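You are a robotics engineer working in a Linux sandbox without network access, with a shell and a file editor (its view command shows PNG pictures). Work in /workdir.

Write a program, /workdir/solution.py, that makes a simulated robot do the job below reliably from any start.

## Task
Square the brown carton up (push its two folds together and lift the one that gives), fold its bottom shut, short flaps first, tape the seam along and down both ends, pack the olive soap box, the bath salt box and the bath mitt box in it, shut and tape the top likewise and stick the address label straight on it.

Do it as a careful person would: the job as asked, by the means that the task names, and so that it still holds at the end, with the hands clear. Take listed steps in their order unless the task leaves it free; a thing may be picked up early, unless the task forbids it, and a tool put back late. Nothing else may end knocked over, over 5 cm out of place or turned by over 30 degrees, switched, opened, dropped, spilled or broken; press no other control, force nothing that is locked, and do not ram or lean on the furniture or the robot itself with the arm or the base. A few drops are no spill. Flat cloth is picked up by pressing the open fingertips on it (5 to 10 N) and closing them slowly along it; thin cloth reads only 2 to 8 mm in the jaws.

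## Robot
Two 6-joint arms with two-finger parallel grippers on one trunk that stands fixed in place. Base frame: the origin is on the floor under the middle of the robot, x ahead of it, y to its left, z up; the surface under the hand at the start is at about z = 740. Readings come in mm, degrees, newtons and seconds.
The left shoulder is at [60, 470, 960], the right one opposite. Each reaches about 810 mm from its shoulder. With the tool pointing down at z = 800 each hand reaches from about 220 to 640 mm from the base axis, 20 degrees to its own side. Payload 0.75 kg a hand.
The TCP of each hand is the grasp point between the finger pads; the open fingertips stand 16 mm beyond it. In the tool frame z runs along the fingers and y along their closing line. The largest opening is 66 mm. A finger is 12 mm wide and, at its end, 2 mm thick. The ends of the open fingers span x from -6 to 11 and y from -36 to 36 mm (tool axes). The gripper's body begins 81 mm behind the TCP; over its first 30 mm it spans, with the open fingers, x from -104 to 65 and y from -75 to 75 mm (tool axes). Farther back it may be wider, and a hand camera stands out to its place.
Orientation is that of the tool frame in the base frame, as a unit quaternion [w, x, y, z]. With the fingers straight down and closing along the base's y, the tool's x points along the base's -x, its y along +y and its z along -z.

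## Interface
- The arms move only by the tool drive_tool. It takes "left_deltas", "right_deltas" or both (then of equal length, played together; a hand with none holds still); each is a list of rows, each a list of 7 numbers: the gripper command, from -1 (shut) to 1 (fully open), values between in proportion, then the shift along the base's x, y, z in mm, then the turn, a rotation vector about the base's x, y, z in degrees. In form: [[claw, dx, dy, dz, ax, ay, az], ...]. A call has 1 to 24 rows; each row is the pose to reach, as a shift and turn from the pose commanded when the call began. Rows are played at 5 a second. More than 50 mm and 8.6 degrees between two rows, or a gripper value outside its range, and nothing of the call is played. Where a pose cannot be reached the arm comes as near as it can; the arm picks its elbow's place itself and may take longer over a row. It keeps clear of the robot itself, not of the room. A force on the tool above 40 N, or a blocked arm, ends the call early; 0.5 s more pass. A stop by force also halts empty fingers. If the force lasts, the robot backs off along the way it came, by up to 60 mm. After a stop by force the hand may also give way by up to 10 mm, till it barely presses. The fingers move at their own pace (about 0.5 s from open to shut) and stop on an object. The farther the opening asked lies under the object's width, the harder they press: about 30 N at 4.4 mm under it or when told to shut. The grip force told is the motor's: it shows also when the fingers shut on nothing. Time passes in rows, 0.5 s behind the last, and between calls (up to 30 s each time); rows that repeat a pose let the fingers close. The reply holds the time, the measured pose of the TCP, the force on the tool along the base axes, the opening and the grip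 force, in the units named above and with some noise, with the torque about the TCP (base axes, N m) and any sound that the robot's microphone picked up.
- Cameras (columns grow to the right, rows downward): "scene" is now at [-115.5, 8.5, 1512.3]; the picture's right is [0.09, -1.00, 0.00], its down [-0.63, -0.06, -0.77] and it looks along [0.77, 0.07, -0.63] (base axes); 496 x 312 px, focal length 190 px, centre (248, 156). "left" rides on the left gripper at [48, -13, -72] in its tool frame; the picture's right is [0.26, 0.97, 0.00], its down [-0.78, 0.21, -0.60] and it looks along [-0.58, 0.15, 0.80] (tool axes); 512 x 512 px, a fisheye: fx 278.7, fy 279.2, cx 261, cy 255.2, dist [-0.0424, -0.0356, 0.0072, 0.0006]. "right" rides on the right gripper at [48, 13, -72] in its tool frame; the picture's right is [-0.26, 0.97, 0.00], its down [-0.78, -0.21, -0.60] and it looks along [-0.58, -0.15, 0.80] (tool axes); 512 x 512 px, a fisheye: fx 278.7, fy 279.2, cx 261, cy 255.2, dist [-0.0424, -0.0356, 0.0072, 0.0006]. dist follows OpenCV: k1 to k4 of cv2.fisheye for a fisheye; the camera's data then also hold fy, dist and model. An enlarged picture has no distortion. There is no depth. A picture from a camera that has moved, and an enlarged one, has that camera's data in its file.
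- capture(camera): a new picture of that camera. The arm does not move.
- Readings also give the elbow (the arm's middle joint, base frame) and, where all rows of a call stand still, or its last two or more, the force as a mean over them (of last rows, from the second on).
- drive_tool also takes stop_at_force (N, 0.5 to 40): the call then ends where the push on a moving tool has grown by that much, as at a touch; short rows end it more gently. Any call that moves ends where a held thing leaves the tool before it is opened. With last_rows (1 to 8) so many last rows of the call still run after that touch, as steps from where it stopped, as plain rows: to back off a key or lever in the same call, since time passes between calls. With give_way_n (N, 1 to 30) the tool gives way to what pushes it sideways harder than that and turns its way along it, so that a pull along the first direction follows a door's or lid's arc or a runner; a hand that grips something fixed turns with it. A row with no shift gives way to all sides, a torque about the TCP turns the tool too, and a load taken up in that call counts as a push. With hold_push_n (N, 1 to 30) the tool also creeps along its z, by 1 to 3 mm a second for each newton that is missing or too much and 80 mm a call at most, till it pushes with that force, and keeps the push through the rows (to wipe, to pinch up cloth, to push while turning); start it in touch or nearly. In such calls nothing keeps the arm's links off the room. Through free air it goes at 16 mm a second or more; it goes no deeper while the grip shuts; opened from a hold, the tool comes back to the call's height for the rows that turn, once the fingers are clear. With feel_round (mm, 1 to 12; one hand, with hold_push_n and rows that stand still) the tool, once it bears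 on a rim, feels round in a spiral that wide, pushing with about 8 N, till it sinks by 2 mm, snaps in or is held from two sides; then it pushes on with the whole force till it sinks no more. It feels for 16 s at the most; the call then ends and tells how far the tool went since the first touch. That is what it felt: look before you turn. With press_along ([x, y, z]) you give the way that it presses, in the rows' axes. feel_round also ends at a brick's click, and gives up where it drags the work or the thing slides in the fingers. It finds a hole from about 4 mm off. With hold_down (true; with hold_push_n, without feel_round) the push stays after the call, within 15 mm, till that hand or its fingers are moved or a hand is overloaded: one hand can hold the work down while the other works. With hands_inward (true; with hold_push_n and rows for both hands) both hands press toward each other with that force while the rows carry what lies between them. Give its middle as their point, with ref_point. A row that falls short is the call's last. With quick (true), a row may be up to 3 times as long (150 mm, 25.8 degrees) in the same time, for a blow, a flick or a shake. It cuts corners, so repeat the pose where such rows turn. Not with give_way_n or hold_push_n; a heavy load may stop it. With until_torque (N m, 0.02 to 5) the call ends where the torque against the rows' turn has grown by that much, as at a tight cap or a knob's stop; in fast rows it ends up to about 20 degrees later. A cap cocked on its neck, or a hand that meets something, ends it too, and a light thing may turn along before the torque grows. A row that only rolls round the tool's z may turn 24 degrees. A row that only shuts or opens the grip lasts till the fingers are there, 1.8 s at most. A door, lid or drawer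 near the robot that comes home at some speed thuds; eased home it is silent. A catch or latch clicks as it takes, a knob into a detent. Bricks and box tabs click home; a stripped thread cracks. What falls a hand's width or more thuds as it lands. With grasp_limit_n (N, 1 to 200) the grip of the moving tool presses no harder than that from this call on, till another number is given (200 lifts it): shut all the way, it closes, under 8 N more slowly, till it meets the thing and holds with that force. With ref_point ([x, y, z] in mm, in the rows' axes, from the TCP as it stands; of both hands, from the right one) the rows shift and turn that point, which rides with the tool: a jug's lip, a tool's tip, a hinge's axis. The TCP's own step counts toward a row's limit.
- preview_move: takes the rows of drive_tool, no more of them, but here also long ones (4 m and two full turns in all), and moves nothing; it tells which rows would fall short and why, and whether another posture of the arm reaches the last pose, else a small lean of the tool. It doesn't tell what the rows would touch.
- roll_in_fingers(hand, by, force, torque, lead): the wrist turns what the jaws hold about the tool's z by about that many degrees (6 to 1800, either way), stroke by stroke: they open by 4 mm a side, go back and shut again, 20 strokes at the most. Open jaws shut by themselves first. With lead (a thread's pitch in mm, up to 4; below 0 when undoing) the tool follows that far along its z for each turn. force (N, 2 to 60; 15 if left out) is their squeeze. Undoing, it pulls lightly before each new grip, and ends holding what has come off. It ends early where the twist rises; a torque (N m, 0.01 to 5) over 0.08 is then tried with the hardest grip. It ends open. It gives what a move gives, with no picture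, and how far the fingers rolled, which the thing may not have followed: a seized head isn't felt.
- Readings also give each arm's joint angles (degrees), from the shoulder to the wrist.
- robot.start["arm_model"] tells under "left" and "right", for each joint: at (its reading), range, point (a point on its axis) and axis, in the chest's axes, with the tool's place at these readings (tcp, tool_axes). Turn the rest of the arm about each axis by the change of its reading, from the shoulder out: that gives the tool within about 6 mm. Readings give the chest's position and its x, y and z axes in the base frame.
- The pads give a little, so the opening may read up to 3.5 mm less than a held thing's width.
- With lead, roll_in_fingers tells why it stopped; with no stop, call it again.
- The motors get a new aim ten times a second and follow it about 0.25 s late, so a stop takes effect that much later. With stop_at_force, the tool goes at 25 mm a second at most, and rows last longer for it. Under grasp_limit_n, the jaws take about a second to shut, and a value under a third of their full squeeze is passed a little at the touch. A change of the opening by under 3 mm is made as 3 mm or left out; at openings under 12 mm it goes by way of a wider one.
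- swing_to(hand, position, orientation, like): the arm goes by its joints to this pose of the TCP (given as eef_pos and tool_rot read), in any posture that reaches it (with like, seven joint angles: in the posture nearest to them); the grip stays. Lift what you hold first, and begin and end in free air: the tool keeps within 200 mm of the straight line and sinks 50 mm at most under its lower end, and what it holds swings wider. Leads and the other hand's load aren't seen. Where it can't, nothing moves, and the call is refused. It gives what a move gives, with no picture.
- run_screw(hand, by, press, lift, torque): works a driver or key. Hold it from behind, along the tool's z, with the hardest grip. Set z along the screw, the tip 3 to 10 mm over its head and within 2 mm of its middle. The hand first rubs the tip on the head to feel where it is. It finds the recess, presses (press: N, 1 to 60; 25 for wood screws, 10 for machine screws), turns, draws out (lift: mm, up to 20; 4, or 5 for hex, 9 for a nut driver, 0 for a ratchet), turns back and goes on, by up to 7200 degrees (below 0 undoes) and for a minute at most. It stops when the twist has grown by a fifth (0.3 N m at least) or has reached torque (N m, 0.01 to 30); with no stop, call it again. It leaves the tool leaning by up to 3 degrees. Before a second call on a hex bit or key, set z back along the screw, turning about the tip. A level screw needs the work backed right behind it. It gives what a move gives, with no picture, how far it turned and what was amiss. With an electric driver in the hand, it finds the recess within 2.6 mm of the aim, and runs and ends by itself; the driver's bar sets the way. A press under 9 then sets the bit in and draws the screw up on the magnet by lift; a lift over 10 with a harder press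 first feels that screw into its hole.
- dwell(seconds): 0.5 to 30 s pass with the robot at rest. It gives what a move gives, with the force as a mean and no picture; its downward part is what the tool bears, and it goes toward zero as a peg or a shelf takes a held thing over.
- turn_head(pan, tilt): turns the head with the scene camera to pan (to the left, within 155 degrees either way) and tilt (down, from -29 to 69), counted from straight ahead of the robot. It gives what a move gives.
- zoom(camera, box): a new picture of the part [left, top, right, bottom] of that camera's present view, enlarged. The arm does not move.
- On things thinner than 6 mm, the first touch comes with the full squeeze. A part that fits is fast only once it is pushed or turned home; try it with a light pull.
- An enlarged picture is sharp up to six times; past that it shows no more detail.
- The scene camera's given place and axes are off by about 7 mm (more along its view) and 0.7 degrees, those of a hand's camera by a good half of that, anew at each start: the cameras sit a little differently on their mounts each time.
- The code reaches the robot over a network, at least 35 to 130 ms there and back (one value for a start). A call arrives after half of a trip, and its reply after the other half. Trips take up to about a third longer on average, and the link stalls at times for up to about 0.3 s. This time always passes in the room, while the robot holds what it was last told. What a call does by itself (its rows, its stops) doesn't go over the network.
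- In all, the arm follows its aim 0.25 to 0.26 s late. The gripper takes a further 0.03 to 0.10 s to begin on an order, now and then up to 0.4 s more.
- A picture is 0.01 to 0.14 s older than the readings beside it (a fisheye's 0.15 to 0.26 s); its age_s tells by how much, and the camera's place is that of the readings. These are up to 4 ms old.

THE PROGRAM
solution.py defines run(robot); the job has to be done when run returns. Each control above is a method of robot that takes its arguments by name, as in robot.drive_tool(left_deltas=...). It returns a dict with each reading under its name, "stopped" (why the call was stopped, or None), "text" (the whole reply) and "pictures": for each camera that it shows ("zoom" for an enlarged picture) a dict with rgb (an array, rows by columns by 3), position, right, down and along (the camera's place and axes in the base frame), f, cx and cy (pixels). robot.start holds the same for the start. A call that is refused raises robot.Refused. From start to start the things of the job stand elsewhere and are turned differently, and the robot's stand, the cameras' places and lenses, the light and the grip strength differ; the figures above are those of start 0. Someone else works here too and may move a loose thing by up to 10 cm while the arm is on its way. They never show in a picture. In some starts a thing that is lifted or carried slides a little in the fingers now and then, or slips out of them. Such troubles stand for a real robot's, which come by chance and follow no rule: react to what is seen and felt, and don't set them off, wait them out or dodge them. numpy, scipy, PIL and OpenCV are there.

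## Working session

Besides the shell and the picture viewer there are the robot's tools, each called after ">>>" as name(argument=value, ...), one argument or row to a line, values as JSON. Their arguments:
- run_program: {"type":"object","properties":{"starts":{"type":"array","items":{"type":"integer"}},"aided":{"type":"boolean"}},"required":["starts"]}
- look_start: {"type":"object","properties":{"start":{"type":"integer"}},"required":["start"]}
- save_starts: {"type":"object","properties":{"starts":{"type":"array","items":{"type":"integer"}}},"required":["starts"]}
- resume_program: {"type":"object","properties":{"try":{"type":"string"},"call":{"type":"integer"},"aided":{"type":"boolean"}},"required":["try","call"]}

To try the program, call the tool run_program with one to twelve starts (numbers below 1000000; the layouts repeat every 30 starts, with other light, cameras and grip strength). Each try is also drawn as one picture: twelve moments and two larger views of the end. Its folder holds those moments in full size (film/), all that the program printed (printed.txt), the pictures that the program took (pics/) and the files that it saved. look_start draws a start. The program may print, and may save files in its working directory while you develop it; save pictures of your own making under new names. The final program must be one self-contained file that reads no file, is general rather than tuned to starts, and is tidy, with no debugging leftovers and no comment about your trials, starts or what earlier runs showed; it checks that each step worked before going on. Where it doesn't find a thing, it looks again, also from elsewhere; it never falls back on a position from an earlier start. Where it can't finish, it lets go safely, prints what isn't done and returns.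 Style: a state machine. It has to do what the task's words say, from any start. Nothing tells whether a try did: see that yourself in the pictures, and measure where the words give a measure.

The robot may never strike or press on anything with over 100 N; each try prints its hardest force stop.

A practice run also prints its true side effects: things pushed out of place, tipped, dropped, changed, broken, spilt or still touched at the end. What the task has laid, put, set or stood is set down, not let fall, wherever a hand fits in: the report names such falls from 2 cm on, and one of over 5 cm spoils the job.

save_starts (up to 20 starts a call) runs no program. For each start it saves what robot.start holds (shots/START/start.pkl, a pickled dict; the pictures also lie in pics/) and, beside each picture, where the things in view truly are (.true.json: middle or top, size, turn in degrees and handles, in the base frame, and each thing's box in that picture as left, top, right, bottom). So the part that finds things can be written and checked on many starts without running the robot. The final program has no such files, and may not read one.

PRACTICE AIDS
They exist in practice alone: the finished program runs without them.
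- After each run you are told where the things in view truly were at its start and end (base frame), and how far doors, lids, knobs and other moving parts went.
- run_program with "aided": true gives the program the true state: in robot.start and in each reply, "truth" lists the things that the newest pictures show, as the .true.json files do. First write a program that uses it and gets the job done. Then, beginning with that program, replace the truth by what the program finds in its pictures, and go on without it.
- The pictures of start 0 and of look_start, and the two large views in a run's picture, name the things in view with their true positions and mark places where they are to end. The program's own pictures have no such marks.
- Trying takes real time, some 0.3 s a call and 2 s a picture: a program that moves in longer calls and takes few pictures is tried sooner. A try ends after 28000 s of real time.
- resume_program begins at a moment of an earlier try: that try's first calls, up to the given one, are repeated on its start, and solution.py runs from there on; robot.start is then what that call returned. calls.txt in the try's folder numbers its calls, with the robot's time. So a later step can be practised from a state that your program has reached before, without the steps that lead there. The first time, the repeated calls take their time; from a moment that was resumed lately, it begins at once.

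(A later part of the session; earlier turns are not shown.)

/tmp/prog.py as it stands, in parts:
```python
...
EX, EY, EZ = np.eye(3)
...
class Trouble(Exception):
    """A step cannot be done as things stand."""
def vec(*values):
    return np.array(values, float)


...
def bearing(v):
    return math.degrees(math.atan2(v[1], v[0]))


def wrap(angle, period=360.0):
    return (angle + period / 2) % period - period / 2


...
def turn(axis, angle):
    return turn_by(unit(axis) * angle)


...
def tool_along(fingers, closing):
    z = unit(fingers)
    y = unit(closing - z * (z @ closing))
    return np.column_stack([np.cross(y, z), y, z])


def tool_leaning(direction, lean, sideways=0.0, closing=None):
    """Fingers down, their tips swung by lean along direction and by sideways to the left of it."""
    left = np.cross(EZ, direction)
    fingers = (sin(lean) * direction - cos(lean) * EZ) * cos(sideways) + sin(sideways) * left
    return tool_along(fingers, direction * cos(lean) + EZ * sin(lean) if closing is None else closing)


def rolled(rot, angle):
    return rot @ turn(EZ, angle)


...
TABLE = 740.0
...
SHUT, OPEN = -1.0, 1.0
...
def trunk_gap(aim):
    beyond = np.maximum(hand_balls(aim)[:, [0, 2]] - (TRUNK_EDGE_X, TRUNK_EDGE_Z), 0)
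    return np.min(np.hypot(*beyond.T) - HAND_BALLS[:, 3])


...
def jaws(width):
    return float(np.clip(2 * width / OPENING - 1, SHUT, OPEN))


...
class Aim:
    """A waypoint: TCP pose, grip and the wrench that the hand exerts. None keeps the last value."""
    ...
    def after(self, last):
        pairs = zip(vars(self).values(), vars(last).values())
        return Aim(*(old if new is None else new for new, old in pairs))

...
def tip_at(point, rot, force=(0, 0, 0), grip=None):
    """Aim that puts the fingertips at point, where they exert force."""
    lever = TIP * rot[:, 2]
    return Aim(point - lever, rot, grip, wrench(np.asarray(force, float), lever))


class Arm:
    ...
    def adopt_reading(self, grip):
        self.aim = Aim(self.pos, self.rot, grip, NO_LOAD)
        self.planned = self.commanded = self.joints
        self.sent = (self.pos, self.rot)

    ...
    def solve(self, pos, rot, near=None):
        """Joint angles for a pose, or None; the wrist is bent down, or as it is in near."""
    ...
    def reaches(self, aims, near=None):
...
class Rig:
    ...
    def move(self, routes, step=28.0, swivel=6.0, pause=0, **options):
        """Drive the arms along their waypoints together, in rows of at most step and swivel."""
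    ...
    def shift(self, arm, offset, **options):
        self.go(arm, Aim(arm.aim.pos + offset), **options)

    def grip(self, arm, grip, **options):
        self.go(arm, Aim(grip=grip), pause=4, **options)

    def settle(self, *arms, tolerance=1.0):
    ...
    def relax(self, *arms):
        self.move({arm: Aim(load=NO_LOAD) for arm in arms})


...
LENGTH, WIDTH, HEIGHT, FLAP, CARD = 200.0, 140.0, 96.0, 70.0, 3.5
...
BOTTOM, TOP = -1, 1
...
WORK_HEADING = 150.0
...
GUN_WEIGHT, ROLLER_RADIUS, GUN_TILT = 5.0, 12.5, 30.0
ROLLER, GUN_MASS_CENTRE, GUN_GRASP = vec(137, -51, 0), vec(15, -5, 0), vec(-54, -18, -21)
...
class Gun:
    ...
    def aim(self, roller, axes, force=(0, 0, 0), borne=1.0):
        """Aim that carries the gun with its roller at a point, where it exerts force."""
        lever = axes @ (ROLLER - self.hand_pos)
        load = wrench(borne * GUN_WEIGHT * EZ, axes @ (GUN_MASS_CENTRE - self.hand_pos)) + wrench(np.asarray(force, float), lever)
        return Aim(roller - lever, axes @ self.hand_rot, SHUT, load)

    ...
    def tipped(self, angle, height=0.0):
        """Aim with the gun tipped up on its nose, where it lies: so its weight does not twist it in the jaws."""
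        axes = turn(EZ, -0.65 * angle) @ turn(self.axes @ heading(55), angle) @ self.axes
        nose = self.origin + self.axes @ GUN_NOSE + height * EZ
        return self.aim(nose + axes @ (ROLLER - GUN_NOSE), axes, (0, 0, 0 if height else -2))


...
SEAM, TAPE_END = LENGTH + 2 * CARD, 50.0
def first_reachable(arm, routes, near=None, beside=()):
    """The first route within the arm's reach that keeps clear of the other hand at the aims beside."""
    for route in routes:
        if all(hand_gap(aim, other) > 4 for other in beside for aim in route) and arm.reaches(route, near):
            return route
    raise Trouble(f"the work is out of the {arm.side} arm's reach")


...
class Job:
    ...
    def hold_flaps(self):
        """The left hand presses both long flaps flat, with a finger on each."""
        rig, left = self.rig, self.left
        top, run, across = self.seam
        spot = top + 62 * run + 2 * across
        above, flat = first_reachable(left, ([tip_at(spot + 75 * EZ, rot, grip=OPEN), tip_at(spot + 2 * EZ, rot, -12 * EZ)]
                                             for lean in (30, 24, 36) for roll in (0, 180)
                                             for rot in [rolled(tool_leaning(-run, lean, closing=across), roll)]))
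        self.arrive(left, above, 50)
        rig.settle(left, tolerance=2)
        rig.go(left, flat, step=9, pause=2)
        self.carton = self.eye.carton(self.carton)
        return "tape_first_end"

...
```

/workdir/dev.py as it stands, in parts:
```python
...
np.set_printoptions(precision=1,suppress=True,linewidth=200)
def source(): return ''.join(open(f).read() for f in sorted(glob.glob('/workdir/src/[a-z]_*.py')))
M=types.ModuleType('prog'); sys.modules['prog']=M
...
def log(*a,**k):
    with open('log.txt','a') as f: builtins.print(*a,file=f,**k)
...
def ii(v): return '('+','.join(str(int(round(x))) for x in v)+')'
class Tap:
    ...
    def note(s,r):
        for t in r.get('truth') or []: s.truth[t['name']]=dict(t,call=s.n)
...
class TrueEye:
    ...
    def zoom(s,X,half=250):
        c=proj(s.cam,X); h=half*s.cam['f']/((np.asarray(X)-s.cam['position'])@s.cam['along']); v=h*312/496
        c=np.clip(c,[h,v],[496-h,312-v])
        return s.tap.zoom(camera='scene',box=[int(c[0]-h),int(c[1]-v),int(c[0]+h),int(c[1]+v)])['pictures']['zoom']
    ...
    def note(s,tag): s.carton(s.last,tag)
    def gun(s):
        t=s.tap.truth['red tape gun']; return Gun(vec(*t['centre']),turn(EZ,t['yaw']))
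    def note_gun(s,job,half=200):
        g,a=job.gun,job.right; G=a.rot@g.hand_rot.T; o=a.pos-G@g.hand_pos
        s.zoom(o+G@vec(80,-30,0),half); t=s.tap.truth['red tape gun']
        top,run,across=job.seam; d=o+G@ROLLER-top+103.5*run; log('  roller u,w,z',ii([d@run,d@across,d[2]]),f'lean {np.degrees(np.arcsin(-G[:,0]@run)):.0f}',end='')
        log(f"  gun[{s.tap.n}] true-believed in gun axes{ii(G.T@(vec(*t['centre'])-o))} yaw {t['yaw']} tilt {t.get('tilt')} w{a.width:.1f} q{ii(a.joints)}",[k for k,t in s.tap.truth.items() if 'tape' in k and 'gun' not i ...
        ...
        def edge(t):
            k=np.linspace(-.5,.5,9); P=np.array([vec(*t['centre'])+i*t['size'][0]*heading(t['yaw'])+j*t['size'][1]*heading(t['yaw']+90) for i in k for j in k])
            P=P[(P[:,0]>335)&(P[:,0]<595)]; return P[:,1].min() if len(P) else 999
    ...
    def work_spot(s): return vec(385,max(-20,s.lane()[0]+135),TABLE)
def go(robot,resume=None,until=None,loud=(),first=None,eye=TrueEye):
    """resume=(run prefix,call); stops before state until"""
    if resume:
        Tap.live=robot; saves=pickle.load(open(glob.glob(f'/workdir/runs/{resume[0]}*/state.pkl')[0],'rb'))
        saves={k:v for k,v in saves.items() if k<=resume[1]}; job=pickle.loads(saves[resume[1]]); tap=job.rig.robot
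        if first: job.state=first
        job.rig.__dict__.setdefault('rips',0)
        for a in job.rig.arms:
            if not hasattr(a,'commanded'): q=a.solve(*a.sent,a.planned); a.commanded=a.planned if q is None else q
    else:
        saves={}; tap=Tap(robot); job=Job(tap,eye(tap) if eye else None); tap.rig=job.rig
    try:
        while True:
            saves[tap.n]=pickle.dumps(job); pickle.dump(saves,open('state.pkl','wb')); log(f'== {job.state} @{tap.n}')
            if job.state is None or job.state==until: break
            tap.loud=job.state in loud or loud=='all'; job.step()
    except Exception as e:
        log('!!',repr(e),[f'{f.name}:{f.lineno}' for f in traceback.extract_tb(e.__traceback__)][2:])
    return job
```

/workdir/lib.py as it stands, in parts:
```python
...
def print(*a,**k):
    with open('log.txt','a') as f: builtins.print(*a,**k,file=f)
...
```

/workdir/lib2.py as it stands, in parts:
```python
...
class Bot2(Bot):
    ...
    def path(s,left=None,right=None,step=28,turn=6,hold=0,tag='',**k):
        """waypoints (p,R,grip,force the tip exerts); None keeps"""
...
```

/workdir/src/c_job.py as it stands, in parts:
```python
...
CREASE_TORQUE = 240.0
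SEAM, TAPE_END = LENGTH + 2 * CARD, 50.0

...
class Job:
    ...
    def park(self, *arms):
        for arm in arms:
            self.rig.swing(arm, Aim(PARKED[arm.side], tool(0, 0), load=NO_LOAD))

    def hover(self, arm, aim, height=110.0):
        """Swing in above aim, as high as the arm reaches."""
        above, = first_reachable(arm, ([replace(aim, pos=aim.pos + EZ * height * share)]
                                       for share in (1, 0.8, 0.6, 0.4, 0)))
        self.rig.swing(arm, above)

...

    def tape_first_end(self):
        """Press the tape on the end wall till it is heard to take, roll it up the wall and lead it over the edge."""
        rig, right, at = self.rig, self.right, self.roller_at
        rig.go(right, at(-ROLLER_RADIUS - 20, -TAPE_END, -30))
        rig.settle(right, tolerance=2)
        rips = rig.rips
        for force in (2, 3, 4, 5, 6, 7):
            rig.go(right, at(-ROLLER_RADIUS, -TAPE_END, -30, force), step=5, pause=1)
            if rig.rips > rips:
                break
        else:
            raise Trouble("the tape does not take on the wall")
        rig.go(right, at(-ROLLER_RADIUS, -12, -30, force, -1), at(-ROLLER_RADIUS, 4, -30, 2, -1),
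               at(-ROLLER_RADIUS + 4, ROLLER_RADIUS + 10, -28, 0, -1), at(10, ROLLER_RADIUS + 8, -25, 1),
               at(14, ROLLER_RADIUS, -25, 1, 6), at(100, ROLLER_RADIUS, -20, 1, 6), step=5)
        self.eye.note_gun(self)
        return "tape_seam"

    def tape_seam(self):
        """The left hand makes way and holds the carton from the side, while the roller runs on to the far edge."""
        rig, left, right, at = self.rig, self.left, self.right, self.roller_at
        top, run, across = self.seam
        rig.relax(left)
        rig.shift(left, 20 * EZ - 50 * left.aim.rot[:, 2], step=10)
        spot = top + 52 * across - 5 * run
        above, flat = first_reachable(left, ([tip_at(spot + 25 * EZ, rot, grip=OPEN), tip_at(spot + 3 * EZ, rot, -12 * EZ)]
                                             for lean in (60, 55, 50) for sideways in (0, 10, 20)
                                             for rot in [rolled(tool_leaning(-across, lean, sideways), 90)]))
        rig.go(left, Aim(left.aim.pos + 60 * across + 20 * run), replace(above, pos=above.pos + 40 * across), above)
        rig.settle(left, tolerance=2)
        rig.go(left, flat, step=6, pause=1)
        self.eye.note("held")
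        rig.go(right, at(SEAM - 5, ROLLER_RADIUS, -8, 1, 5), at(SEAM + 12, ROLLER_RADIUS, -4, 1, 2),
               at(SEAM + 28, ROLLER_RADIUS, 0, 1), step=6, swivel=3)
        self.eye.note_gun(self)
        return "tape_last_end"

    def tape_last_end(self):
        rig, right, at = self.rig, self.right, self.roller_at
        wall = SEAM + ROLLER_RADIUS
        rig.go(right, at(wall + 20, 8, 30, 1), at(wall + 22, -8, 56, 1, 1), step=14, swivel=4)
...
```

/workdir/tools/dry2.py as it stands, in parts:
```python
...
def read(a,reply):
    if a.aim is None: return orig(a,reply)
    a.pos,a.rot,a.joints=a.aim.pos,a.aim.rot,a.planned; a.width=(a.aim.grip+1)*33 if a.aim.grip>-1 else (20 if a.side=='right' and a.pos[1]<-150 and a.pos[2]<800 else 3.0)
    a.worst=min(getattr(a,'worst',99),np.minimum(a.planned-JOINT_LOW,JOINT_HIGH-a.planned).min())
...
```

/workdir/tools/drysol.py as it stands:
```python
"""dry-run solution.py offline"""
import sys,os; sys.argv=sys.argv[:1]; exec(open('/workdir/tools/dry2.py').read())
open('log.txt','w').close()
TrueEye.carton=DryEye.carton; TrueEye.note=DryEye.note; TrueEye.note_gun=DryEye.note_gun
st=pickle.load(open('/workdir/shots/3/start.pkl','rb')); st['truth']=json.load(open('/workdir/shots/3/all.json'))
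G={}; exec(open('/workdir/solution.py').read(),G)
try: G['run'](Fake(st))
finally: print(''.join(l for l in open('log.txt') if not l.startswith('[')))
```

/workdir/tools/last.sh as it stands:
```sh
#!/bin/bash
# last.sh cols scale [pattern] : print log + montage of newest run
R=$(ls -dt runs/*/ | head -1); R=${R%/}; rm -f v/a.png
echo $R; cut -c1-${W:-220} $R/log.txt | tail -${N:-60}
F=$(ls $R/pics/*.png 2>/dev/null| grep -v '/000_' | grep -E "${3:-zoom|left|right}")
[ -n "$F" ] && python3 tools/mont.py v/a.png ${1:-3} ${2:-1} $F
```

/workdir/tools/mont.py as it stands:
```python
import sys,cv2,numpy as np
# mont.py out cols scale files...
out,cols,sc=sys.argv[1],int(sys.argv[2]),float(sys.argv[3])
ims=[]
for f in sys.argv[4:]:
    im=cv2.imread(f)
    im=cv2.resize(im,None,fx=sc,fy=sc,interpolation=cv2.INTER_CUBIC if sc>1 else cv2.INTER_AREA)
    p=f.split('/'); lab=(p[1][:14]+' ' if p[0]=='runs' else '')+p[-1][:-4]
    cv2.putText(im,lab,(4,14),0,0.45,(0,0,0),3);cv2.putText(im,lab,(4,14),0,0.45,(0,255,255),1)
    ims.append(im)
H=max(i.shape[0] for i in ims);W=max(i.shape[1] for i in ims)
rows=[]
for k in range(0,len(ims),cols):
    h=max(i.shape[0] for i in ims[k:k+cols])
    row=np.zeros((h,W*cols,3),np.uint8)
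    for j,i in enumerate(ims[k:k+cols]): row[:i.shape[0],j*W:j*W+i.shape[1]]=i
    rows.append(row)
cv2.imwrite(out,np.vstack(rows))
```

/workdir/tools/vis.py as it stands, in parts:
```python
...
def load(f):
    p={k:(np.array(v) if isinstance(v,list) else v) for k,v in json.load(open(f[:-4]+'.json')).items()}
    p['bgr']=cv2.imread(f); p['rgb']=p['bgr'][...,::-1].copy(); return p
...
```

```bash
cd /workdir && head -16 runs/058_*/log.txt | cut -c1-160; cat > solution.py <<'EOF'
import sys; sys.path.insert(0,'/workdir')
from dev import *
def run(robot):
    s=go(robot,resume=('052',157),until='tape_first_end'); rig,left,right,gun=s.rig,s.left,s.right,s.gun; at=s.roller_at
    top,run,across=s.seam; R=ROLLER_RADIUS; e0=top-SEAM/2*run
    def roller(tag=''):
        G=right.rot@gun.hand_rot.T; d=right.pos+G@(ROLLER-gun.hand_pos)-e0
        log(f'   {tag}[{rig.robot.n}] u,w,z',np.round([d@run,d@across,d[2]],1),f'lean {np.degrees(np.arcsin(-G[:,0]@run)):.0f} w{right.width:.1f} rips {rig.rips} g{rig.robot.last["right_finger_force"]}')
    L=18
    rig.go(right,at(-R-30,-55,-30)); rig.go(right,at(-R-30,-55,L),step=10); rig.settle(right,tolerance=2); roller()
    for F in (0,3,4,5,6): rig.go(right,at(-R,-55,L,F),step=5,pause=1); roller(f'F{F}')
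    s.eye.note_gun(s,120)
    for z in (-40,-25,-10): rig.go(right,at(-R,z,L,6),step=3); roller(f'z{z}')
    rig.go(right,at(-R,4,L,2),at(-R+4,R+4,5,0),at(10,R+4,-10,1),at(14,R,-10,1,6),step=4); roller()
    rig.go(right,at(100,R,-20,1,6),step=5); roller()
    rig.relax(left); rig.shift(left,20*EZ-50*left.aim.rot[:,2],step=10)
    spot=top+52*across-5*run
    above,flat=first_reachable(left,([tip_at(spot+25*EZ,rot,grip=OPEN),tip_at(spot+3*EZ,rot,-14*EZ)] for rot in [rolled(tool_leaning(-across,60,0),90)]))
    rig.go(left,Aim(left.aim.pos+60*across+20*run),replace(above,pos=above.pos+40*across),above); rig.go(left,flat,step=6,pause=1)
    rig.go(right,at(200,R,-10,1,6),step=4,pause=1); roller('top')
    wall=SEAM+R; L=78
    rig.go(right,at(wall+5,R,-5,0,0),at(wall+20,8,30),at(wall+26,-5,L),at(wall+26,-32,L),step=10,swivel=4); roller()
    for F in (0,3,5,6): rig.go(right,at(wall+6,-32,L,-F),step=4,pause=1); roller(f'F{F}')
    s.eye.note_gun(s,120)
    for z in (-45,-58,-70): rig.go(right,at(wall+6,z,L,-6),step=3); roller(f'z{z}')
    s.eye.note_gun(s,120)
    for l in (60,45,35): rig.go(right,at(wall+8,-70,l,-2),step=5,swivel=4); roller(f'l{l}')
    rig.go(right,at(wall+50,-70,35),step=6); roller()
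    rig.go(right,at(wall+50,60,10),at(SEAM-60,130,-20),at(-120,60,-20),step=14); s.eye.zoom(top+100*run,120); s.eye.zoom(top-100*run,120)
    rig.relax(left); rig.shift(left,60*EZ-50*left.aim.rot[:,2],step=10)
    p=top-SEAM/2*run-30*EZ
    rig.robot.capture(camera='right')
EOF
python3 tools/drysol.py | tail -5
```

```text
== tape_first_end @157
   [160] u,w,z [-38.1  -0.3 -55.9] lean 2 w21.7 rips 0
   F0[161] u,w,z [-15.2  -2.6 -57.2] lean 2 w21.7 rips 0
   F2[162] u,w,z [-11.9  -1.8 -56.9] lean 2 w21.8 rips 0
   F3[163] u,w,z [ -9.4  -0.9 -56.2] lean 2 w21.8 rips 0
   F4[164] u,w,z [ -3.6   1.2 -54.8] lean 1 w22.3 rips 0
   F5[165] u,w,z [  3.9   3.4 -54.2] lean -0 w22.7 rips 0
[166] drive R p(499,-86,1062) e[-7.4  7.5 -1.5] F(7,0,-10) w23.0 heard: rip
   z-45[166] u,w,z [  5.5   4.3 -45.2] lean -0 w23.0 rips 1
[167] drive R p(498,-86,1072) e[-8.   7.2 -1.9] F(6,0,-11) w23.0 heard: rip
   z-35[167] u,w,z [  6.    3.6 -35.6] lean -0 w23.0 rips 2
   z-25[168] u,w,z [  5.9   4.3 -25.4] lean -0 w23.0 rips 2
   z-15[169] u,w,z [  6.2   4.6 -14.8] lean -0 w23.0 rips 2
[170] drive R p(516,-98,1108) e[-2.9  1.9 -2.3] F(2,0,4) w21.8 heard: rip, rip
   [170] u,w,z [16.8 -1.7 10.1] lean -10 w21.8 rips 4
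[171] drive R p(468,-74,1092) e[-3.3  0.4 -3.7] F(11,7,0) w21.7 heard: rip, rip
   l60[187] u,w,z [227.5  -0.  -70. ] lean 60 w3.0 rips 30 g0.0
   l45[188] u,w,z [227.5  -0.  -70. ] lean 45 w3.0 rips 31 g0.0
   l35[189] u,w,z [227.5  -0.  -70. ] lean 35 w3.0 rips 32 g0.0
   [190] u,w,z [269.5  -0.  -70. ] lean 35 w3.0 rips 33 g0.0
Traceback (most recent call last):
  File "/workdir/tools/drysol.py", line 7, in <module>
    try: G['run'](Fake(st))
         ~~~~~~~~^^^^^^^^^^
  File "<string>", line 29, in run
  File "/tmp/prog.py", line 379, in go
    self.move({arm: list(route)}, **options)
    ~~~~~~~~~^^^^^^^^^^^^^^^^^^^^^^^^^^^^^^^
  File "/tmp/prog.py", line 346, in move
    rows[arm].append(np.append(arm.advance(a.toward(b, (j + 1) / count)), b.grip))
                               ~~~~~~~~~~~^^^^^^^^^^^^^^^^^^^^^^^^^^^^^^
  File "/tmp/prog.py", line 248, in advance
    raise Trouble(f"the {self.side} arm cannot reach {np.round(aim.pos)}")
prog.Trouble: the right arm cannot reach [ 630. -159. 1154.]
```

```bash
cd /workdir && sed -i 's/at(SEAM-60,130,-20),at(-120,60,-20),step=14/at(SEAM-60,60,-20),at(-70,40,-25),step=14/' solution.py && python3 tools/drysol.py | tail -2
```

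```text
   [190] u,w,z [269.5  -0.  -70. ] lean 35 w3.0 rips 33 g0.0
```

>>> resume_program(
  try="052_start3",
  call=157,
  aided=true,
)

```text
start 3: the program ran to its end; ended at 374 s after 47 calls; force stops 1, the hardest at 40 N; side effects: parcel gun is still touched; picture: runs/059_start3/film.png
truly, at the start (base frame, mm): olive soap box middle [395.0, 375.0, 776.0], turned -132.0 degrees; brown carton inside top [439.0, 23.0, 813.0], turned -89.0 degrees; bath salt box middle [426.0, 293.0, 781.0], turned -132.0 degrees; bath mitt box middle [507.0, 267.0, 779.0], turned -132.0 degrees; address label middle [475.0, -552.0, 815.0], turned -69.0 degrees; brown carton back bottom flap middle [400.0, -118.0, 751.0], turned to 0.0 degrees (shut 90.0, open 0.0); brown carton back wall middle [484.0, -116.0, 751.0], turned to 178.0 degrees (shut 90.0, open 0.0); brown carton front bottom flap middle [397.0, 22.0, 742.0], turned to 0.0 degrees (shut 90.0, open 0.0); brown carton left bottom flap middle [400.0, 52.0, 748.0], turned to 0.0 degrees (shut 90.0, open 0.0); brown carton left wall middle [480.0, 54.0, 748.0], turned to 2.0 degrees (shut 90.0, open 0.0); brown carton back top flap middle [568.0, -114.0, 751.0], turned to 0.0 degrees (shut 90.0, open 0.0); red tape gun middle [432.0, -338.0, 769.0], turned -8.0 degrees; gift board middle [439.0, 308.0, 744.0], turned -132.0 degrees; brown carton front top flap middle [565.0, 26.0, 742.0], turned to 0.0 degrees (shut 90.0, open 0.0); brown carton left top flap middle [560.0, 56.0, 748.0], turned to 0.0 degrees (shut 90.0, open 0.0)
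truly, at the end (base frame, mm): brown carton middle [340.0, -94.0, 859.0], turned -28.0 degrees; olive soap box middle [395.0, 375.0, 776.0], turned -132.0 degrees; brown carton inside top [373.0, -31.0, 901.0], turned -28.0 degrees; bath salt box middle [426.0, 293.0, 781.0], turned -132.0 degrees; bath mitt box middle [507.0, 267.0, 779.0], turned -132.0 degrees; address label middle [475.0, -552.0, 815.0], turned -69.0 degrees; red tape gun middle [629.0, -152.0, 1065.0], turned 142.0 degrees; brown carton back bottom flap middle [395.0, -1.0, 907.0], turned to 90.3 degrees (shut 90.0, open 0.0); brown carton back wall middle [412.0, 30.0, 859.0], turned to 92.4 degrees (shut 90.0, open 0.0); brown carton right bottom flap middle [435.0, -62.0, 903.0], turned to 90.0 degrees (shut 90.0, open 0.0); brown carton left bottom flap middle [316.0, -2.0, 903.0], turned to 90.0 degrees (shut 90.0, open 0.0); brown carton front bottom flap middle [356.0, -63.0, 907.0], turned to 90.2 degrees (shut 90.0, open 0.0); brown carton right wall middle [466.0, -79.0, 859.0], turned to 87.6 degrees (shut 90.0, open 0.0); brown carton left wall middle [286.0, 16.0, 859.0], turned to 87.6 degrees (shut 90.0, open 0.0); brown carton left top flap middle [286.0, 16.0, 779.0], turned to 0.0 degrees (shut 90.0, open 0.0); brown carton front top flap middle [340.0, -93.0, 775.0], turned to 2.0 degrees (shut 90.0, open 0.0)
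truly, parts that move: brown carton back bottom flap turns from 90 (shut) to 0 (open) degrees: 0 at the start, 0 to 90.3 on the way, 90.3 at the end; brown carton back wall turns from 90 (shut) to 0 (open) degrees: 178 at the start, 92.4 to 178 on the way, 92.4 at the end; brown carton front bottom flap turns from 90 (shut) to 0 (open) degrees: 0 at the start, 0 to 90.3 on the way, 90.2 at the end; brown carton left bottom flap turns from 90 (shut) to 0 (open) degrees: 0 at the start, 0 to 90 on the way, 90 at the end; brown carton left wall turns from 90 (shut) to 0 (open) degrees: 2 at the start, 2 to 87.6 on the way, 87.6 at the end; brown carton back top flap turns from 90 (shut) to 0 (open) degrees: 0 at the start, 0 to 1.2 on the way, 1.2 at the end; brown carton front top flap turns from 90 (shut) to 0 (open) degrees: 0 at the start, 0 to 3.1 on the way, 2 at the end; brown carton left top flap turns from 90 (shut) to 0 (open) degrees: 0 at the start, 0 to 0 on the way, 0 at the end
```

```bash
cd /workdir && W=170 tools/last.sh 3 1.0
```

```text
runs/059_start3
== tape_first_end @157
[159] drive R p(608,-146,975) e[124.6 -64.5 -78.6] F(-11,-4,-6) w21.7 stopped in row 5 (right hand): the force on the tool passed its limit at 40 N (the readings are from
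   [163] u,w,z [-42.8  -0.8 -55.3] lean 18 w21.7 rips 0 g26.0
   F0[164] u,w,z [-16.4   2.4 -50.7] lean 19 w21.7 rips 0 g27.0
   F3[165] u,w,z [-12.5   1.5 -50.8] lean 18 w21.8 rips 0 g26.7
   F4[166] u,w,z [ -8.7   1.9 -51.2] lean 17 w21.8 rips 0 g26.0
   F5[167] u,w,z [ -1.6   2.8 -51.7] lean 16 w22.4 rips 0 g26.0
   F6[168] u,w,z [  3.3   3.6 -51.8] lean 15 w23.0 rips 0 g26.2
  roller u,w,z (3,4,-52) lean 15  gun[169] true-believed in gun axes(-4,8,-1) yaw -24.0 tilt 92 w23.0 q(43,9,100,42,12,-64) []
   z-40[170] u,w,z [  7.2   5.8 -40.4] lean 15 w23.0 rips 0 g25.9
[171] drive R p(448,-57,1085) e[-9.5 10.2  1.3] F(6,0,-9) w23.2 heard: rip
   z-25[171] u,w,z [ 11.4   9.5 -25. ] lean 15 w23.2 rips 1 g25.9
[172] drive R p(446,-55,1102) e[-11.2  12.4   3. ] F(5,0,-10) w23.5 heard: rip
   z-10[172] u,w,z [14.6 11.  -8.3] lean 15 w23.5 rips 2 g26.2
[174] drive R p(518,-95,1108) e[-0.7  5.  -2.2] F(0,0,2) w21.7 heard: rip
   [174] u,w,z [18.4  3.7 10.9] lean -10 w21.7 rips 3 g25.8
[175] drive R p(469,-71,1093) e[-2.1  3.8 -3. ] F(10,6,1) w21.7 heard: rip, rip
   [175] u,w,z [101.9   1.7   8.5] lean -19 w21.7 rips 5 g25.3
[181] drive R p(386,-29,1106) e[ 31.8 -16.4  -5.2] F(9,7,0) w21.7 heard: rip, rip, rip, rip
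[182] drive R p(351,-11,1110) e[-3.3  1.9 -0.7] F(6,7,0) w21.7 heard: rip
   top[182] u,w,z [202.6   0.9  11.4] lean -10 w21.7 rips 10 g25.6
   [184] u,w,z [252.2  17.1 -10.6] lean 79 w21.7 rips 10 g26.0
   F0[185] u,w,z [232.9  17.4 -17. ] lean 79 w21.7 rips 10 g26.2
   F3[186] u,w,z [231.9  16.2 -17.3] lean 79 w21.7 rips 10 g25.7
[187] drive R p(104,121,961) e[-2.5  1.9  7.5] F(-6,8,-8) w22.7 heard: rip
   F5[187] u,w,z [225.8  15.1 -17.4] lean 79 w22.7 rips 11 g26.4
   F6[188] u,w,z [220.8  15.2 -16.7] lean 79 w23.4 rips 11 g26.0
  roller u,w,z (221,15,-17) lean 79  gun[189] true-believed in gun axes(9,-3,3) yaw -27.0 tilt 91 w23.4 q(103,40,85,-99,67,42) []
[190] drive R p(110,120,953) e[ 4.1  0.8 12.2] F(-4,2,-1) w23.7 heard: rip
   z-45[190] u,w,z [219.   14.7 -24.6] lean 80 w23.7 rips 12 g26.1
   z-58[191] u,w,z [218.2  15.1 -37.2] lean 80 w23.7 rips 12 g26.7
   z-70[192] u,w,z [217.6  15.8 -49. ] lean 79 w23.8 rips 12 g25.9
  roller u,w,z (218,16,-49) lean 79  gun[193] true-believed in gun axes(7,-4,5) yaw -29.0 tilt 92 w23.8 q(103,44,85,-100,68,46) []
   l60[194] u,w,z [215.4  12.9 -52.7] lean 63 w23.8 rips 12 g26.0
   l45[195] u,w,z [213.5   9.2 -55.3] lean 49 w23.8 rips 12 g26.4
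   l35[196] u,w,z [218.5   6.7 -57.2] lean 38 w23.8 rips 12 g26.2
   [197] u,w,z [269.5   6.2 -57. ] lean 37 w23.7 rips 12 g26.5
[198] drive R p(360,-14,1162) e[-273.8  146.9   48. ] F(-5,-7,-7) w21.8 heard: snap
```

View /workdir/v/a.png

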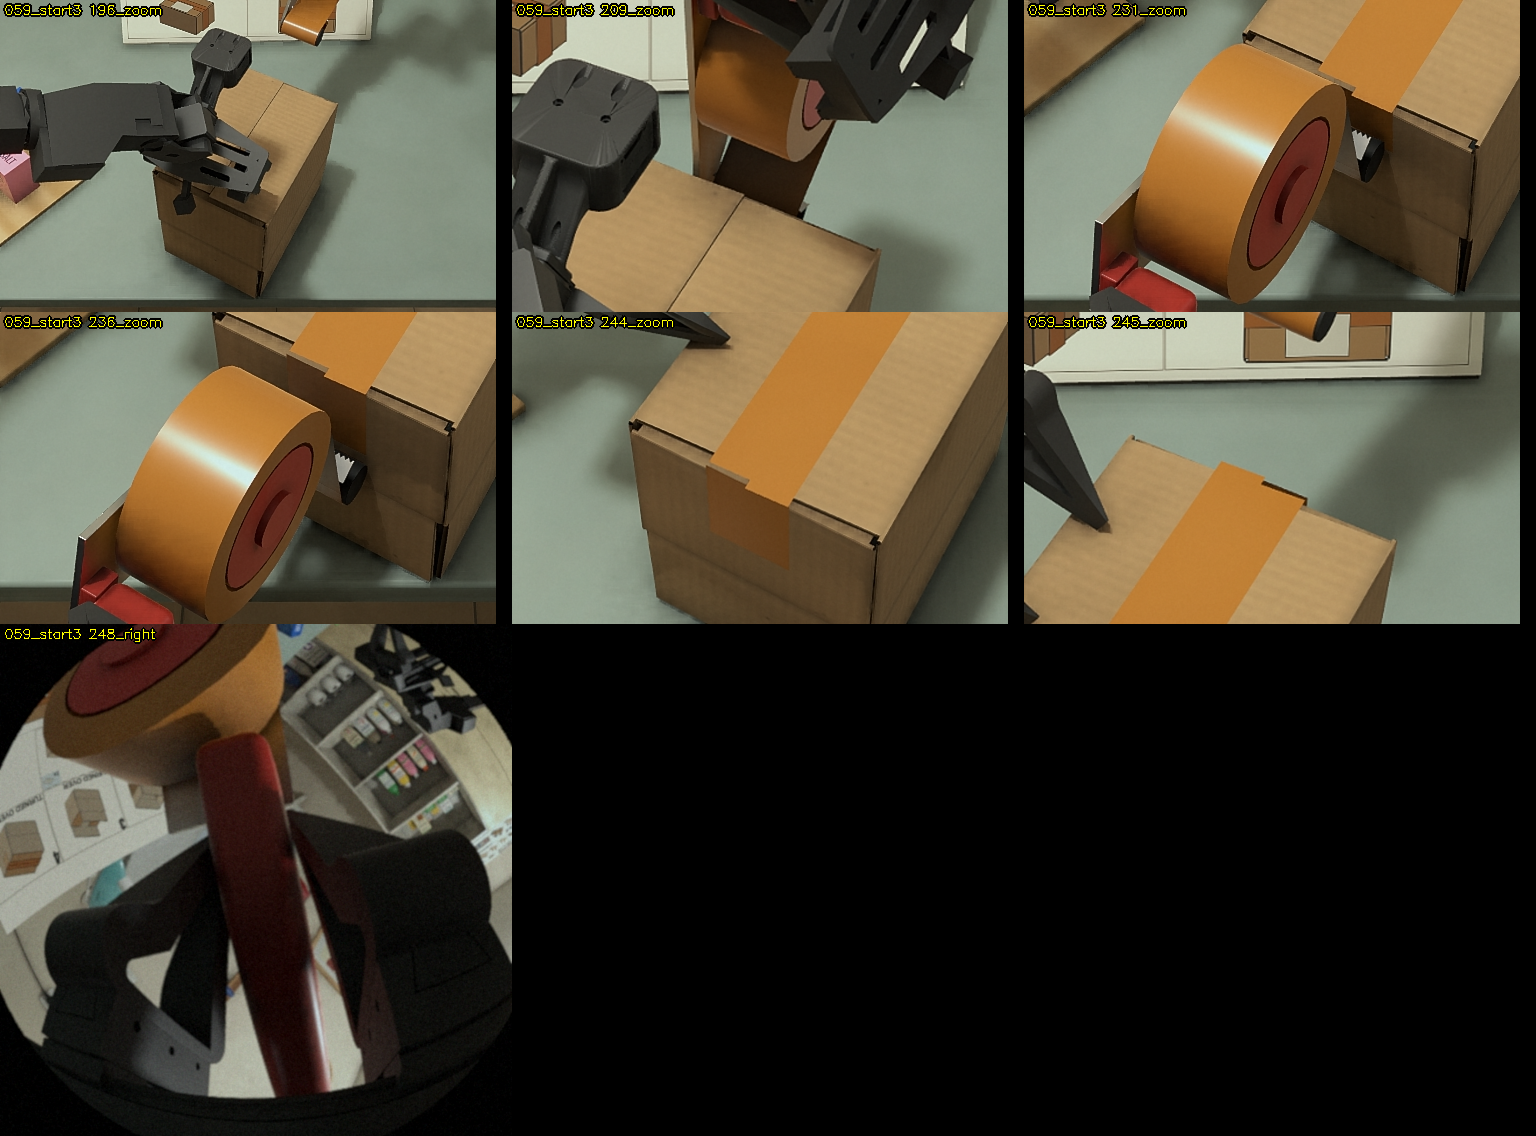

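```bash
cd /workdir
cat tools/dry2.py; python3 - <<'EOF'
import json,numpy as np
for n in range(30):
    T={t['name']:t for t in json.load(open(f'/workdir/shots/{n}/all.json'))}
    def c(k): 
        t=T.get(k); return '-' if not t else f"({t['centre'][0]:.0f},{t['centre'][1]:.0f};{t['yaw']:.0f})"
    print(n,'board',c('gift board'),'ol',c('olive soap box'),'sa',c('bath salt box'),'mi',c('bath mitt box'),'gun',c('red tape gun'),'lab',c('address label'))
print({k:t.get('size') for k,t in T.items()})
EOF
tail -4 runs/059_start3/calls.txt
```

```text
"""kinematic dry run of the src/ program over starts: dry2.py start.. (U=state to stop at, V=1 to print the log)"""
import sys,os,pickle,glob,json; sys.path.insert(0,'/workdir')
os.makedirs('/tmp/dry',exist_ok=True); os.chdir('/tmp/dry')
from dev import *
import dev
class Fake:
    class Refused(Exception): pass
    def __init__(s,st): s.start=st; s.rig=None
    def __getattr__(s,n):
        def f(**k):
            for key in ('left_deltas','right_deltas'):
                p=np.zeros(7)
                for r in k.get(key,[]):
                    if norm(np.array(r[1:4])-p[1:4])>50 or norm(turn_between(turn_by(p[4:]),turn_by(r[4:])))>8.6: log('!! ROW TOO LONG',key,np.round(np.array(r)-p,1))
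                    p=np.array(r)
            r=dict(s.start,text='rip',stopped=None,truth=[]); r['pictures']=dict(s.start['pictures'],zoom=s.start['pictures']['scene']); return r
        return f
orig=Arm.read
def read(a,reply):
    if a.aim is None: return orig(a,reply)
    a.pos,a.rot,a.joints=a.aim.pos,a.aim.rot,a.planned; a.width=(a.aim.grip+1)*33 if a.aim.grip>-1 else (20 if a.side=='right' and a.pos[1]<-150 and a.pos[2]<800 else 3.0)
    a.worst=min(getattr(a,'worst',99),np.minimum(a.planned-JOINT_LOW,JOINT_HIGH-a.planned).min())
Arm.read=read
def td(j,arm,point,rot): j.rig.go(arm,tip_at(point,rot)); return point[2]
Job.touch_down=td
class DryEye(TrueEye):
    def carton(s,prior,tag=''): return prior
    def note(s,tag): pass
    def note_gun(s,job,half=0): log('  gun q',ii(job.right.planned),'gap',round(trunk_gap(job.right.aim)))
for st_no in map(int,sys.argv[1:]):
    open('log.txt','w').close()
    st=pickle.load(open(f'/workdir/shots/{st_no}/start.pkl','rb')); st['truth']=json.load(open(f'/workdir/shots/{st_no}/all.json'))
    job=go(Fake(st),eye=DryEye,until=os.environ.get('U'))
    L=open('log.txt').read().strip().split('\n')
    if os.environ.get('V'): print('\n'.join(L))
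    else: print(st_no,[l for l in L if l.startswith('==')][-1],*[l[:200] for l in L if l.startswith('!!')][:3])
0 board (461,534;111) ol (541,544;111) sa (454,553;111) mi (394,492;111) gun (424,-161;1) lab (409,-316;-117)
1 board - ol (603,348;19) sa (616,435;19) mi (558,497;19) gun (531,-242;-1) lab (478,-431;-99)
2 board (395,320;98) ol (475,310;98) sa (393,339;98) mi (320,294;98) gun (479,-286;-3) lab (467,-453;-77)
3 board (439,308;-132) ol (395,375;-132) sa (426,293;-132) mi (507,267;-132) gun (432,-338;-8) lab (475,-552;-69)
4 board (498,480;-14) ol (460,409;-14) sa (518,475;-14) mi (503,559;-14) gun (483,-173;3) lab (424,-371;-83)
5 board - ol (419,434;142) sa (339,397;142) mi (319,314;142) gun (424,-241;3) lab (405,-412;-83)
6 board (448,361;-156) ol (434,440;-156) sa (430,353;-156) mi (494,296;-156) gun (420,-310;0) lab (432,-455;-90)
7 board (428,480;-126) ol (377,542;-126) sa (416,464;-126) mi (499,446;-126) gun (497,-172;-4) lab (435,-373;-91)
8 board (487,247;110) ol (567,255;110) sa (480,266;110) mi (419,206;110) gun (489,-354;-11) lab (525,-557;-70)
9 board - ol (493,191;-11) sa (547,260;-11) mi (527,344;-11) gun (433,-336;-14) lab (462,-558;-67)
10 board (471,530;-103) ol (400,567;-103) sa (467,511;-103) mi (551,527;-103) gun (425,-163;-2) lab (432,-325;-81)
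11 board (486,288;179) ol (508,366;179) sa (466,289;179) mi (499,210;179) gun (432,-284;5) lab (454,-458;-83)
12 board (492,312;115) ol (571,327;115) sa (484,330;115) mi (428,266;115) gun (446,-283;-7) lab (405,-483;-67)
13 board (516,395;-14) ol (477,324;-14) sa (535,390;-14) mi (521,474;-14) gun (443,-224;3) lab (424,-429;-87)
14 board (369,340;-180) ol (389,418;-180) sa (349,340;-180) mi (384,262;-180) gun (426,-241;10) lab (406,-430;-78)
15 board (373,331;-29) ol (317,273;-29) sa (390,322;-29) mi (398,407;-29) gun (432,-284;-8) lab (373,-499;-74)
16 board (427,320;-169) ol (431,401;-169) sa (407,317;-169) mi (457,247;-169) gun (441,-326;-11) lab (439,-510;-118)
17 board (615,402;40) ol (650,329;40) sa (630,415;40) mi (553,452;40) gun (496,-234;-4) lab (466,-434;-78)
18 board (546,363;5) ol (532,284;5) sa (566,365;5) mi (525,440;5) gun (464,-197;-2) lab (424,-397;-62)
19 board (430,476;121) ol (508,499;121) sa (420,493;121) mi (371,423;121) gun (464,-230;2) lab (473,-387;-96)
20 board (505,343;-14) ol (467,272;-14) sa (525,338;-14) mi (510,422;-14) gun (465,-269;1) lab (429,-452;-120)
21 board (428,537;-113) ol (364,586;-113) sa (421,519;-113) mi (506,521;-113) gun (447,-149;-4) lab (383,-322;-90)
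22 board (443,443;-180) ol (463,521;-180) sa (423,443;-180) mi (458,365;-180) gun (445,-190;8) lab (365,-369;-95)
23 board (503,351;118) ol (582,370;118) sa (494,369;118) mi (442,301;118) gun (429,-237;4) lab (428,-436;-76)
24 board (569,463;102) ol (650,460;102) sa (565,483;102) mi (496,433;102) gun (494,-141;7) lab (517,-326;-109)
25 board (504,249;-54) ol (429,219;-54) sa (515,233;-54) mi (558,307;-54) gun (538,-379;-3) lab (522,-546;-88)
26 board (569,384;139) ol (635,429;139) sa (554,397;139) mi (528,315;139) gun (527,-228;0) lab (474,-440;-84)
27 board (469,480;170) ol (502,553;170) sa (450,483;170) mi (471,401;170) gun (512,-141;10) lab (506,-309;-102)
28 board (520,392;95) ol (600,378;95) sa (519,412;95) mi (444,371;95) gun (454,-230;7) lab (443,-411;-89)
29 board (428,375;69) ol (494,328;69) sa (435,394;69) mi (350,389;69) gun (427,-205;12) lab (449,-388;-80)
{'brown carton': [200.0, 96.0, 4.0], 'olive soap box': [85.0, 36.0, 56.0], 'brown carton inside': [188.0, 128.0], 'bath salt box': [70.0, 42.0, 66.0], 'bath mitt box': [100.0, 30.0, 62.0], 'address label': [60.0, 90.0, 0.0], 'brown carton back bottom flap': None, 'brown carton back wall': None, 'brown carton front bottom flap': None, 'brown carton back top flap': None, 'brown carton left bottom flap': None, 'brown carton left wall': None, 'brown carton front top flap': None, 'brown carton left top flap': None, 'red tape gun': [307.0, 125.0, 58.0], 'gift board': [180.0, 220.0, 8.0]}
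201 370.5 s zoom
202 371.8 s drive_tool
203 374.4 s drive_tool
204 374.4 s capture
```

```bash
cd /workdir && python3 - <<'EOF'
s=open('src/c_job.py').read()
i=s.index('    def tape_first_end(self):')
s=s[:i]+'''    def tape_first_end(self):
        """Press the tape on the end wall, roll it up the wall and lead it over the edge."""
        rig, right, at = self.rig, self.right, self.roller_at
        wall = -ROLLER_RADIUS
        rig.go(right, at(wall - 30, -TAPE_END, 18), step=12)
        rig.settle(right, tolerance=2)
        rig.go(right, at(wall, -TAPE_END, 18), at(wall, -TAPE_END, 18, 6), step=5, pause=2)
        rig.go(right, at(wall, -10, 18, 6), step=3)
        rig.go(right, at(wall, 4, 18, 2), at(wall + 4, ROLLER_RADIUS + 4, 5), at(10, ROLLER_RADIUS + 4, -10, 1),
               at(14, ROLLER_RADIUS, -10, 1, 6), at(100, ROLLER_RADIUS, -20, 1, 6), step=4.5)
        self.eye.note_gun(self)
        return "tape_seam"

    def tape_seam(self):
        """The left hand makes way and holds the carton from the side, while the roller runs on to the far edge."""
        rig, left, right, at = self.rig, self.left, self.right, self.roller_at
        top, run, across = self.seam
        rig.relax(left)
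        rig.shift(left, 20 * EZ - 50 * left.aim.rot[:, 2], step=10)
        spot = top + 52 * across - 5 * run
        above, flat = first_reachable(left, ([tip_at(spot + 25 * EZ, rot, grip=OPEN), tip_at(spot + 3 * EZ, rot, -14 * EZ)]
                                             for lean in (60, 55, 50) for sideways in (0, 10, 20)
                                             for rot in [rolled(tool_leaning(-across, lean, sideways), 90)]))
        rig.go(left, Aim(left.aim.pos + 60 * across + 20 * run), replace(above, pos=above.pos + 40 * across), above)
        rig.go(left, flat, step=6, pause=1)
        rig.go(right, at(SEAM - 7, ROLLER_RADIUS, -10, 1, 6), step=4, pause=1)
        self.eye.note_gun(self)
        return "tape_last_end"

    def tape_last_end(self):
        """Lead the tape over the edge and roll it down the end wall."""
        rig, right, at = self.rig, self.right, self.roller_at
        wall = SEAM + ROLLER_RADIUS
        rig.go(right, at(wall + 5, ROLLER_RADIUS, -5), at(wall + 20, 8, 30), at(wall + 26, -5, 78), at(wall + 26, -32, 78),
               step=10, swivel=4)
        rig.go(right, at(wall + 6, -32, 78), at(wall + 6, -32, 78, -6), step=4, pause=2)
        rig.go(right, at(wall + 6, -TAPE_END - 18, 78, -6), step=3)
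        self.eye.note_gun(self)
        return "cut_tape"

    def cut_tape(self):
        rig, right, at = self.rig, self.right, self.roller_at
        wall = SEAM + ROLLER_RADIUS
        rig.go(right, at(wall + 30, -TAPE_END - 10, 70), at(wall + 45, -TAPE_END, 30), at(wall + 50, 60, 0), step=10)
        rig.go(right, at(SEAM - 60, 60, -20), at(-70, 40, -25), step=20)
        return "return_gun"

    def return_gun(self):
        rig, left, right, gun = self.rig, self.left, self.right, self.gun
        rig.relax(left)
        rig.shift(left, 40 * EZ - 50 * left.aim.rot[:, 2], step=14)
        rig.go(right, gun.tipped(65, 150), step=20)
        rig.go(right, gun.tipped(65, 10), gun.tipped(65), step=10)
        rig.go(right, *(gun.tipped(angle) for angle in np.linspace(60, 0, 7)), step=12, swivel=5)
        rig.relax(right)
        rig.grip(right, jaws(50))
        rig.shift(right, -60 * right.aim.rot[:, 2], step=14)
        rig.shift(right, 60 * EZ)
        self.park(left, right)
        self.carton = self.eye.carton(replace(self.carton, flaps={**self.carton.flaps, **{(w, self.end): 90.0 for w in range(4)}}))
        return "turn_over" if self.end == BOTTOM else "take_label"

    # ------------------------------------------------------------ packing

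    def turn_over(self):
        """Both hands squeeze the long walls, lift the carton and roll it over between them."""
        rig, carton = self.rig, self.carton
        _, run, across = self.seam
        start = carton.middle - 6 * EZ
        spot, direction = self.eye.packing_place()
        end = vec(spot[0], spot[1], TABLE + CARD + HEIGHT / 2 + 6)
        swing = wrap(direction - bearing(run), 180)

        def route(inward, roll):
            def pose(share, height, clear=0.0, force=SQUEEZE):
                spin = turn(EZ, share * swing) @ turn(across, share * roll)
                rot = spin @ tool_along(inward, np.cross(inward, EZ)) @ turn(EY, np.interp(share, (0, 0.3, 0.7, 1), (-35, 0, 0, 30)))
                centre = np.append((start + share * (end - start))[:2], height)
                return tip_at(centre - spin @ inward * (WIDTH / 2 + CARD + 3 + clear), rot, force * spin @ inward, jaws(56))

            high = TABLE + 180
            return [pose(0, start[2], 25, 0), pose(0, start[2], 0, 0), pose(0, start[2]), pose(0, high),
                    *(pose(share, high) for share in np.linspace(0, 1, 16)[1:]), pose(1, end[2] + 14), pose(1, end[2] - 2),
                    pose(1, end[2] - 2, 0, 0), pose(1, end[2] + 5, 30, 0), pose(1, end[2] + 90, 45, 0)]

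        for roll in (180, -180):
            routes = {self.left: route(-across, roll), self.right: route(across, roll)}
            if all(arm.reaches(aims) for arm, aims in routes.items()):
                break
        else:
            raise Trouble("the carton cannot be turned over where it stands")
        for arm, aims in routes.items():
            self.hover(arm, aims[0], 90)

        def part(first, last, **options):
            rig.move({arm: aims[first:last] for arm, aims in routes.items()}, **options)

        part(0, 1)
        rig.settle(*rig.arms, tolerance=1.5)
        part(1, 3, step=5, pause=1)
        self.eye.note("squeezed")
        part(3, 4, step=10)
        self.eye.note("lifted")
        part(4, 11, step=14, swivel=5)
        self.eye.note("half")
        part(11, -4, step=14, swivel=5)
        self.eye.note("over")
        part(-4, -2, step=4, pause=1)
        part(-2, None, step=14)
        self.park(*rig.arms)
        self.end = TOP
        spin = turn(EZ, swing) @ turn(across, 180)
        turned = replace(carton, origin=end - 6 * EZ + spin @ (carton.origin - carton.middle), axes=spin @ carton.axes)
        self.carton = self.eye.carton(turned)
        return "pack"
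'''
s=s.replace("SEAM, TAPE_END = LENGTH + 2 * CARD, 50.0","SEAM, TAPE_END = LENGTH + 2 * CARD, 55.0\nSQUEEZE = 6.0")
open('src/c_job.py','w').write(s)
s=open('dev.py').read()
s=s.replace("def go(robot","    def packing_place(s): return s.work_spot(),WORK_HEADING\ndef go(robot")
s=s.replace('''        if first: job.state=first
''','''        if first: job.state=first
        if fresh:
            job.rig.read(robot.start); tap.n=fresh; tap.note(robot.start); saves={}
            for a in job.rig.arms:
                g,l=a.aim.grip,a.aim.load; a.adopt_reading(g)
''').replace("first=None,eye=TrueEye","first=None,eye=TrueEye,fresh=0")
open('dev.py','w').write(s)
EOF
cat > solution.py <<'EOF'
import sys; sys.path.insert(0,'/workdir')
from dev import *
def run(robot):
    s=go(robot,resume=('052',157),first='return_gun',fresh=204,until='pack',loud=('turn_over',))
    s.eye.zoom(s.carton.middle,130)
EOF
U=pack python3 tools/dry2.py 3 0 8 24 27
```

```text
3 == turn_over @146 !! Trouble('the carton cannot be turned over where it stands') ['turn_over:954']
0 == cut_tape @132 !! Trouble('the right arm cannot reach [ 638. -102. 1116.]') ['cut_tape:908', 'go:379', 'move:346', 'advance:248']
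8 == turn_over @146 !! Trouble('the carton cannot be turned over where it stands') ['turn_over:954']
24 == tape_last_end @128 !! Trouble('the right arm cannot reach [115. 223. 992.]') ['tape_last_end:897', 'go:379', 'move:346', 'advance:248']
27 == tape_last_end @128 !! Trouble('the right arm cannot reach [115. 225. 992.]') ['tape_last_end:897', 'go:379', 'move:346', 'advance:248']
```

```bash
cd /workdir && cat >> dev.py <<'EOF'
def why(arm,aims,near=None):
    lo,hi=M.JOINT_LOW,M.JOINT_HIGH; M.JOINT_LOW,M.JOINT_HIGH=lo-999,hi+999; last=arm.aim
    for a in aims:
        last=a.after(last); q=arm.solve(last.pos,last.rot,near); near=q if q is not None else near
        log('  ',arm.side[0],ii(last.pos),None if q is None else ii(q),f'gap {trunk_gap(last):.0f}')
    M.JOINT_LOW,M.JOINT_HIGH=lo,hi
M.why=why
EOF
sed -i 's/^            if all(arm.reaches(aims) for arm, aims in routes.items()):/            [why(arm, aims[3:-4:3]) for arm, aims in routes.items()]\n&/' src/c_job.py; V=1 U=pack python3 tools/dry2.py 3 | sed -n '/turn_over/,$p'
```

```text
== turn_over @146
   l (430,58,929) (31,42,68,57,78,74) gap 241
   l (433,59,923) (27,55,60,77,95,100) gap 255
   l (431,60,920) (27,54,70,88,93,128) gap 213
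   l (431,60,920) (27,54,70,88,93,164) gap 234
   l (430,61,922) (27,47,78,85,83,-161) gap 222
   l (430,58,928) (30,43,69,62,79,-109) gap 240
   r (340,-98,929) (49,6,129,134,12,39) gap 99
   r (341,-101,923) (43,18,137,152,58,48) gap 49
   r (339,-100,920) (48,25,139,167,74,76) gap 40
   r (339,-100,920) (48,25,139,167,74,112) gap 77
   r (337,-99,922) (53,18,139,178,59,144) gap 76
   r (340,-98,928) (49,7,132,151,20,-158) gap 120
   l (430,58,929) (31,42,68,57,78,74) gap 241
   l (429,61,923) (27,45,80,84,81,19) gap 221
   l (431,60,920) (27,54,70,88,93,-16) gap 240
   l (431,60,920) (27,54,70,88,93,-52) gap 261
   l (433,59,922) (27,55,61,79,94,-81) gap 253
   l (430,58,928) (30,43,69,62,79,-109) gap 240
   r (340,-98,929) (49,6,129,134,12,39) gap 99
   r (337,-99,923) (53,17,139,-180,57,-37) gap 76
   r (339,-100,920) (48,25,139,167,74,-68) gap 77
   r (339,-100,920) (48,25,139,167,74,-104) gap 77
   r (340,-101,922) (43,19,137,154,60,-133) gap 105
   r (340,-98,928) (49,7,132,151,20,-158) gap 120
!! Trouble('the carton cannot be turned over where it stands') ['turn_over:955']
```

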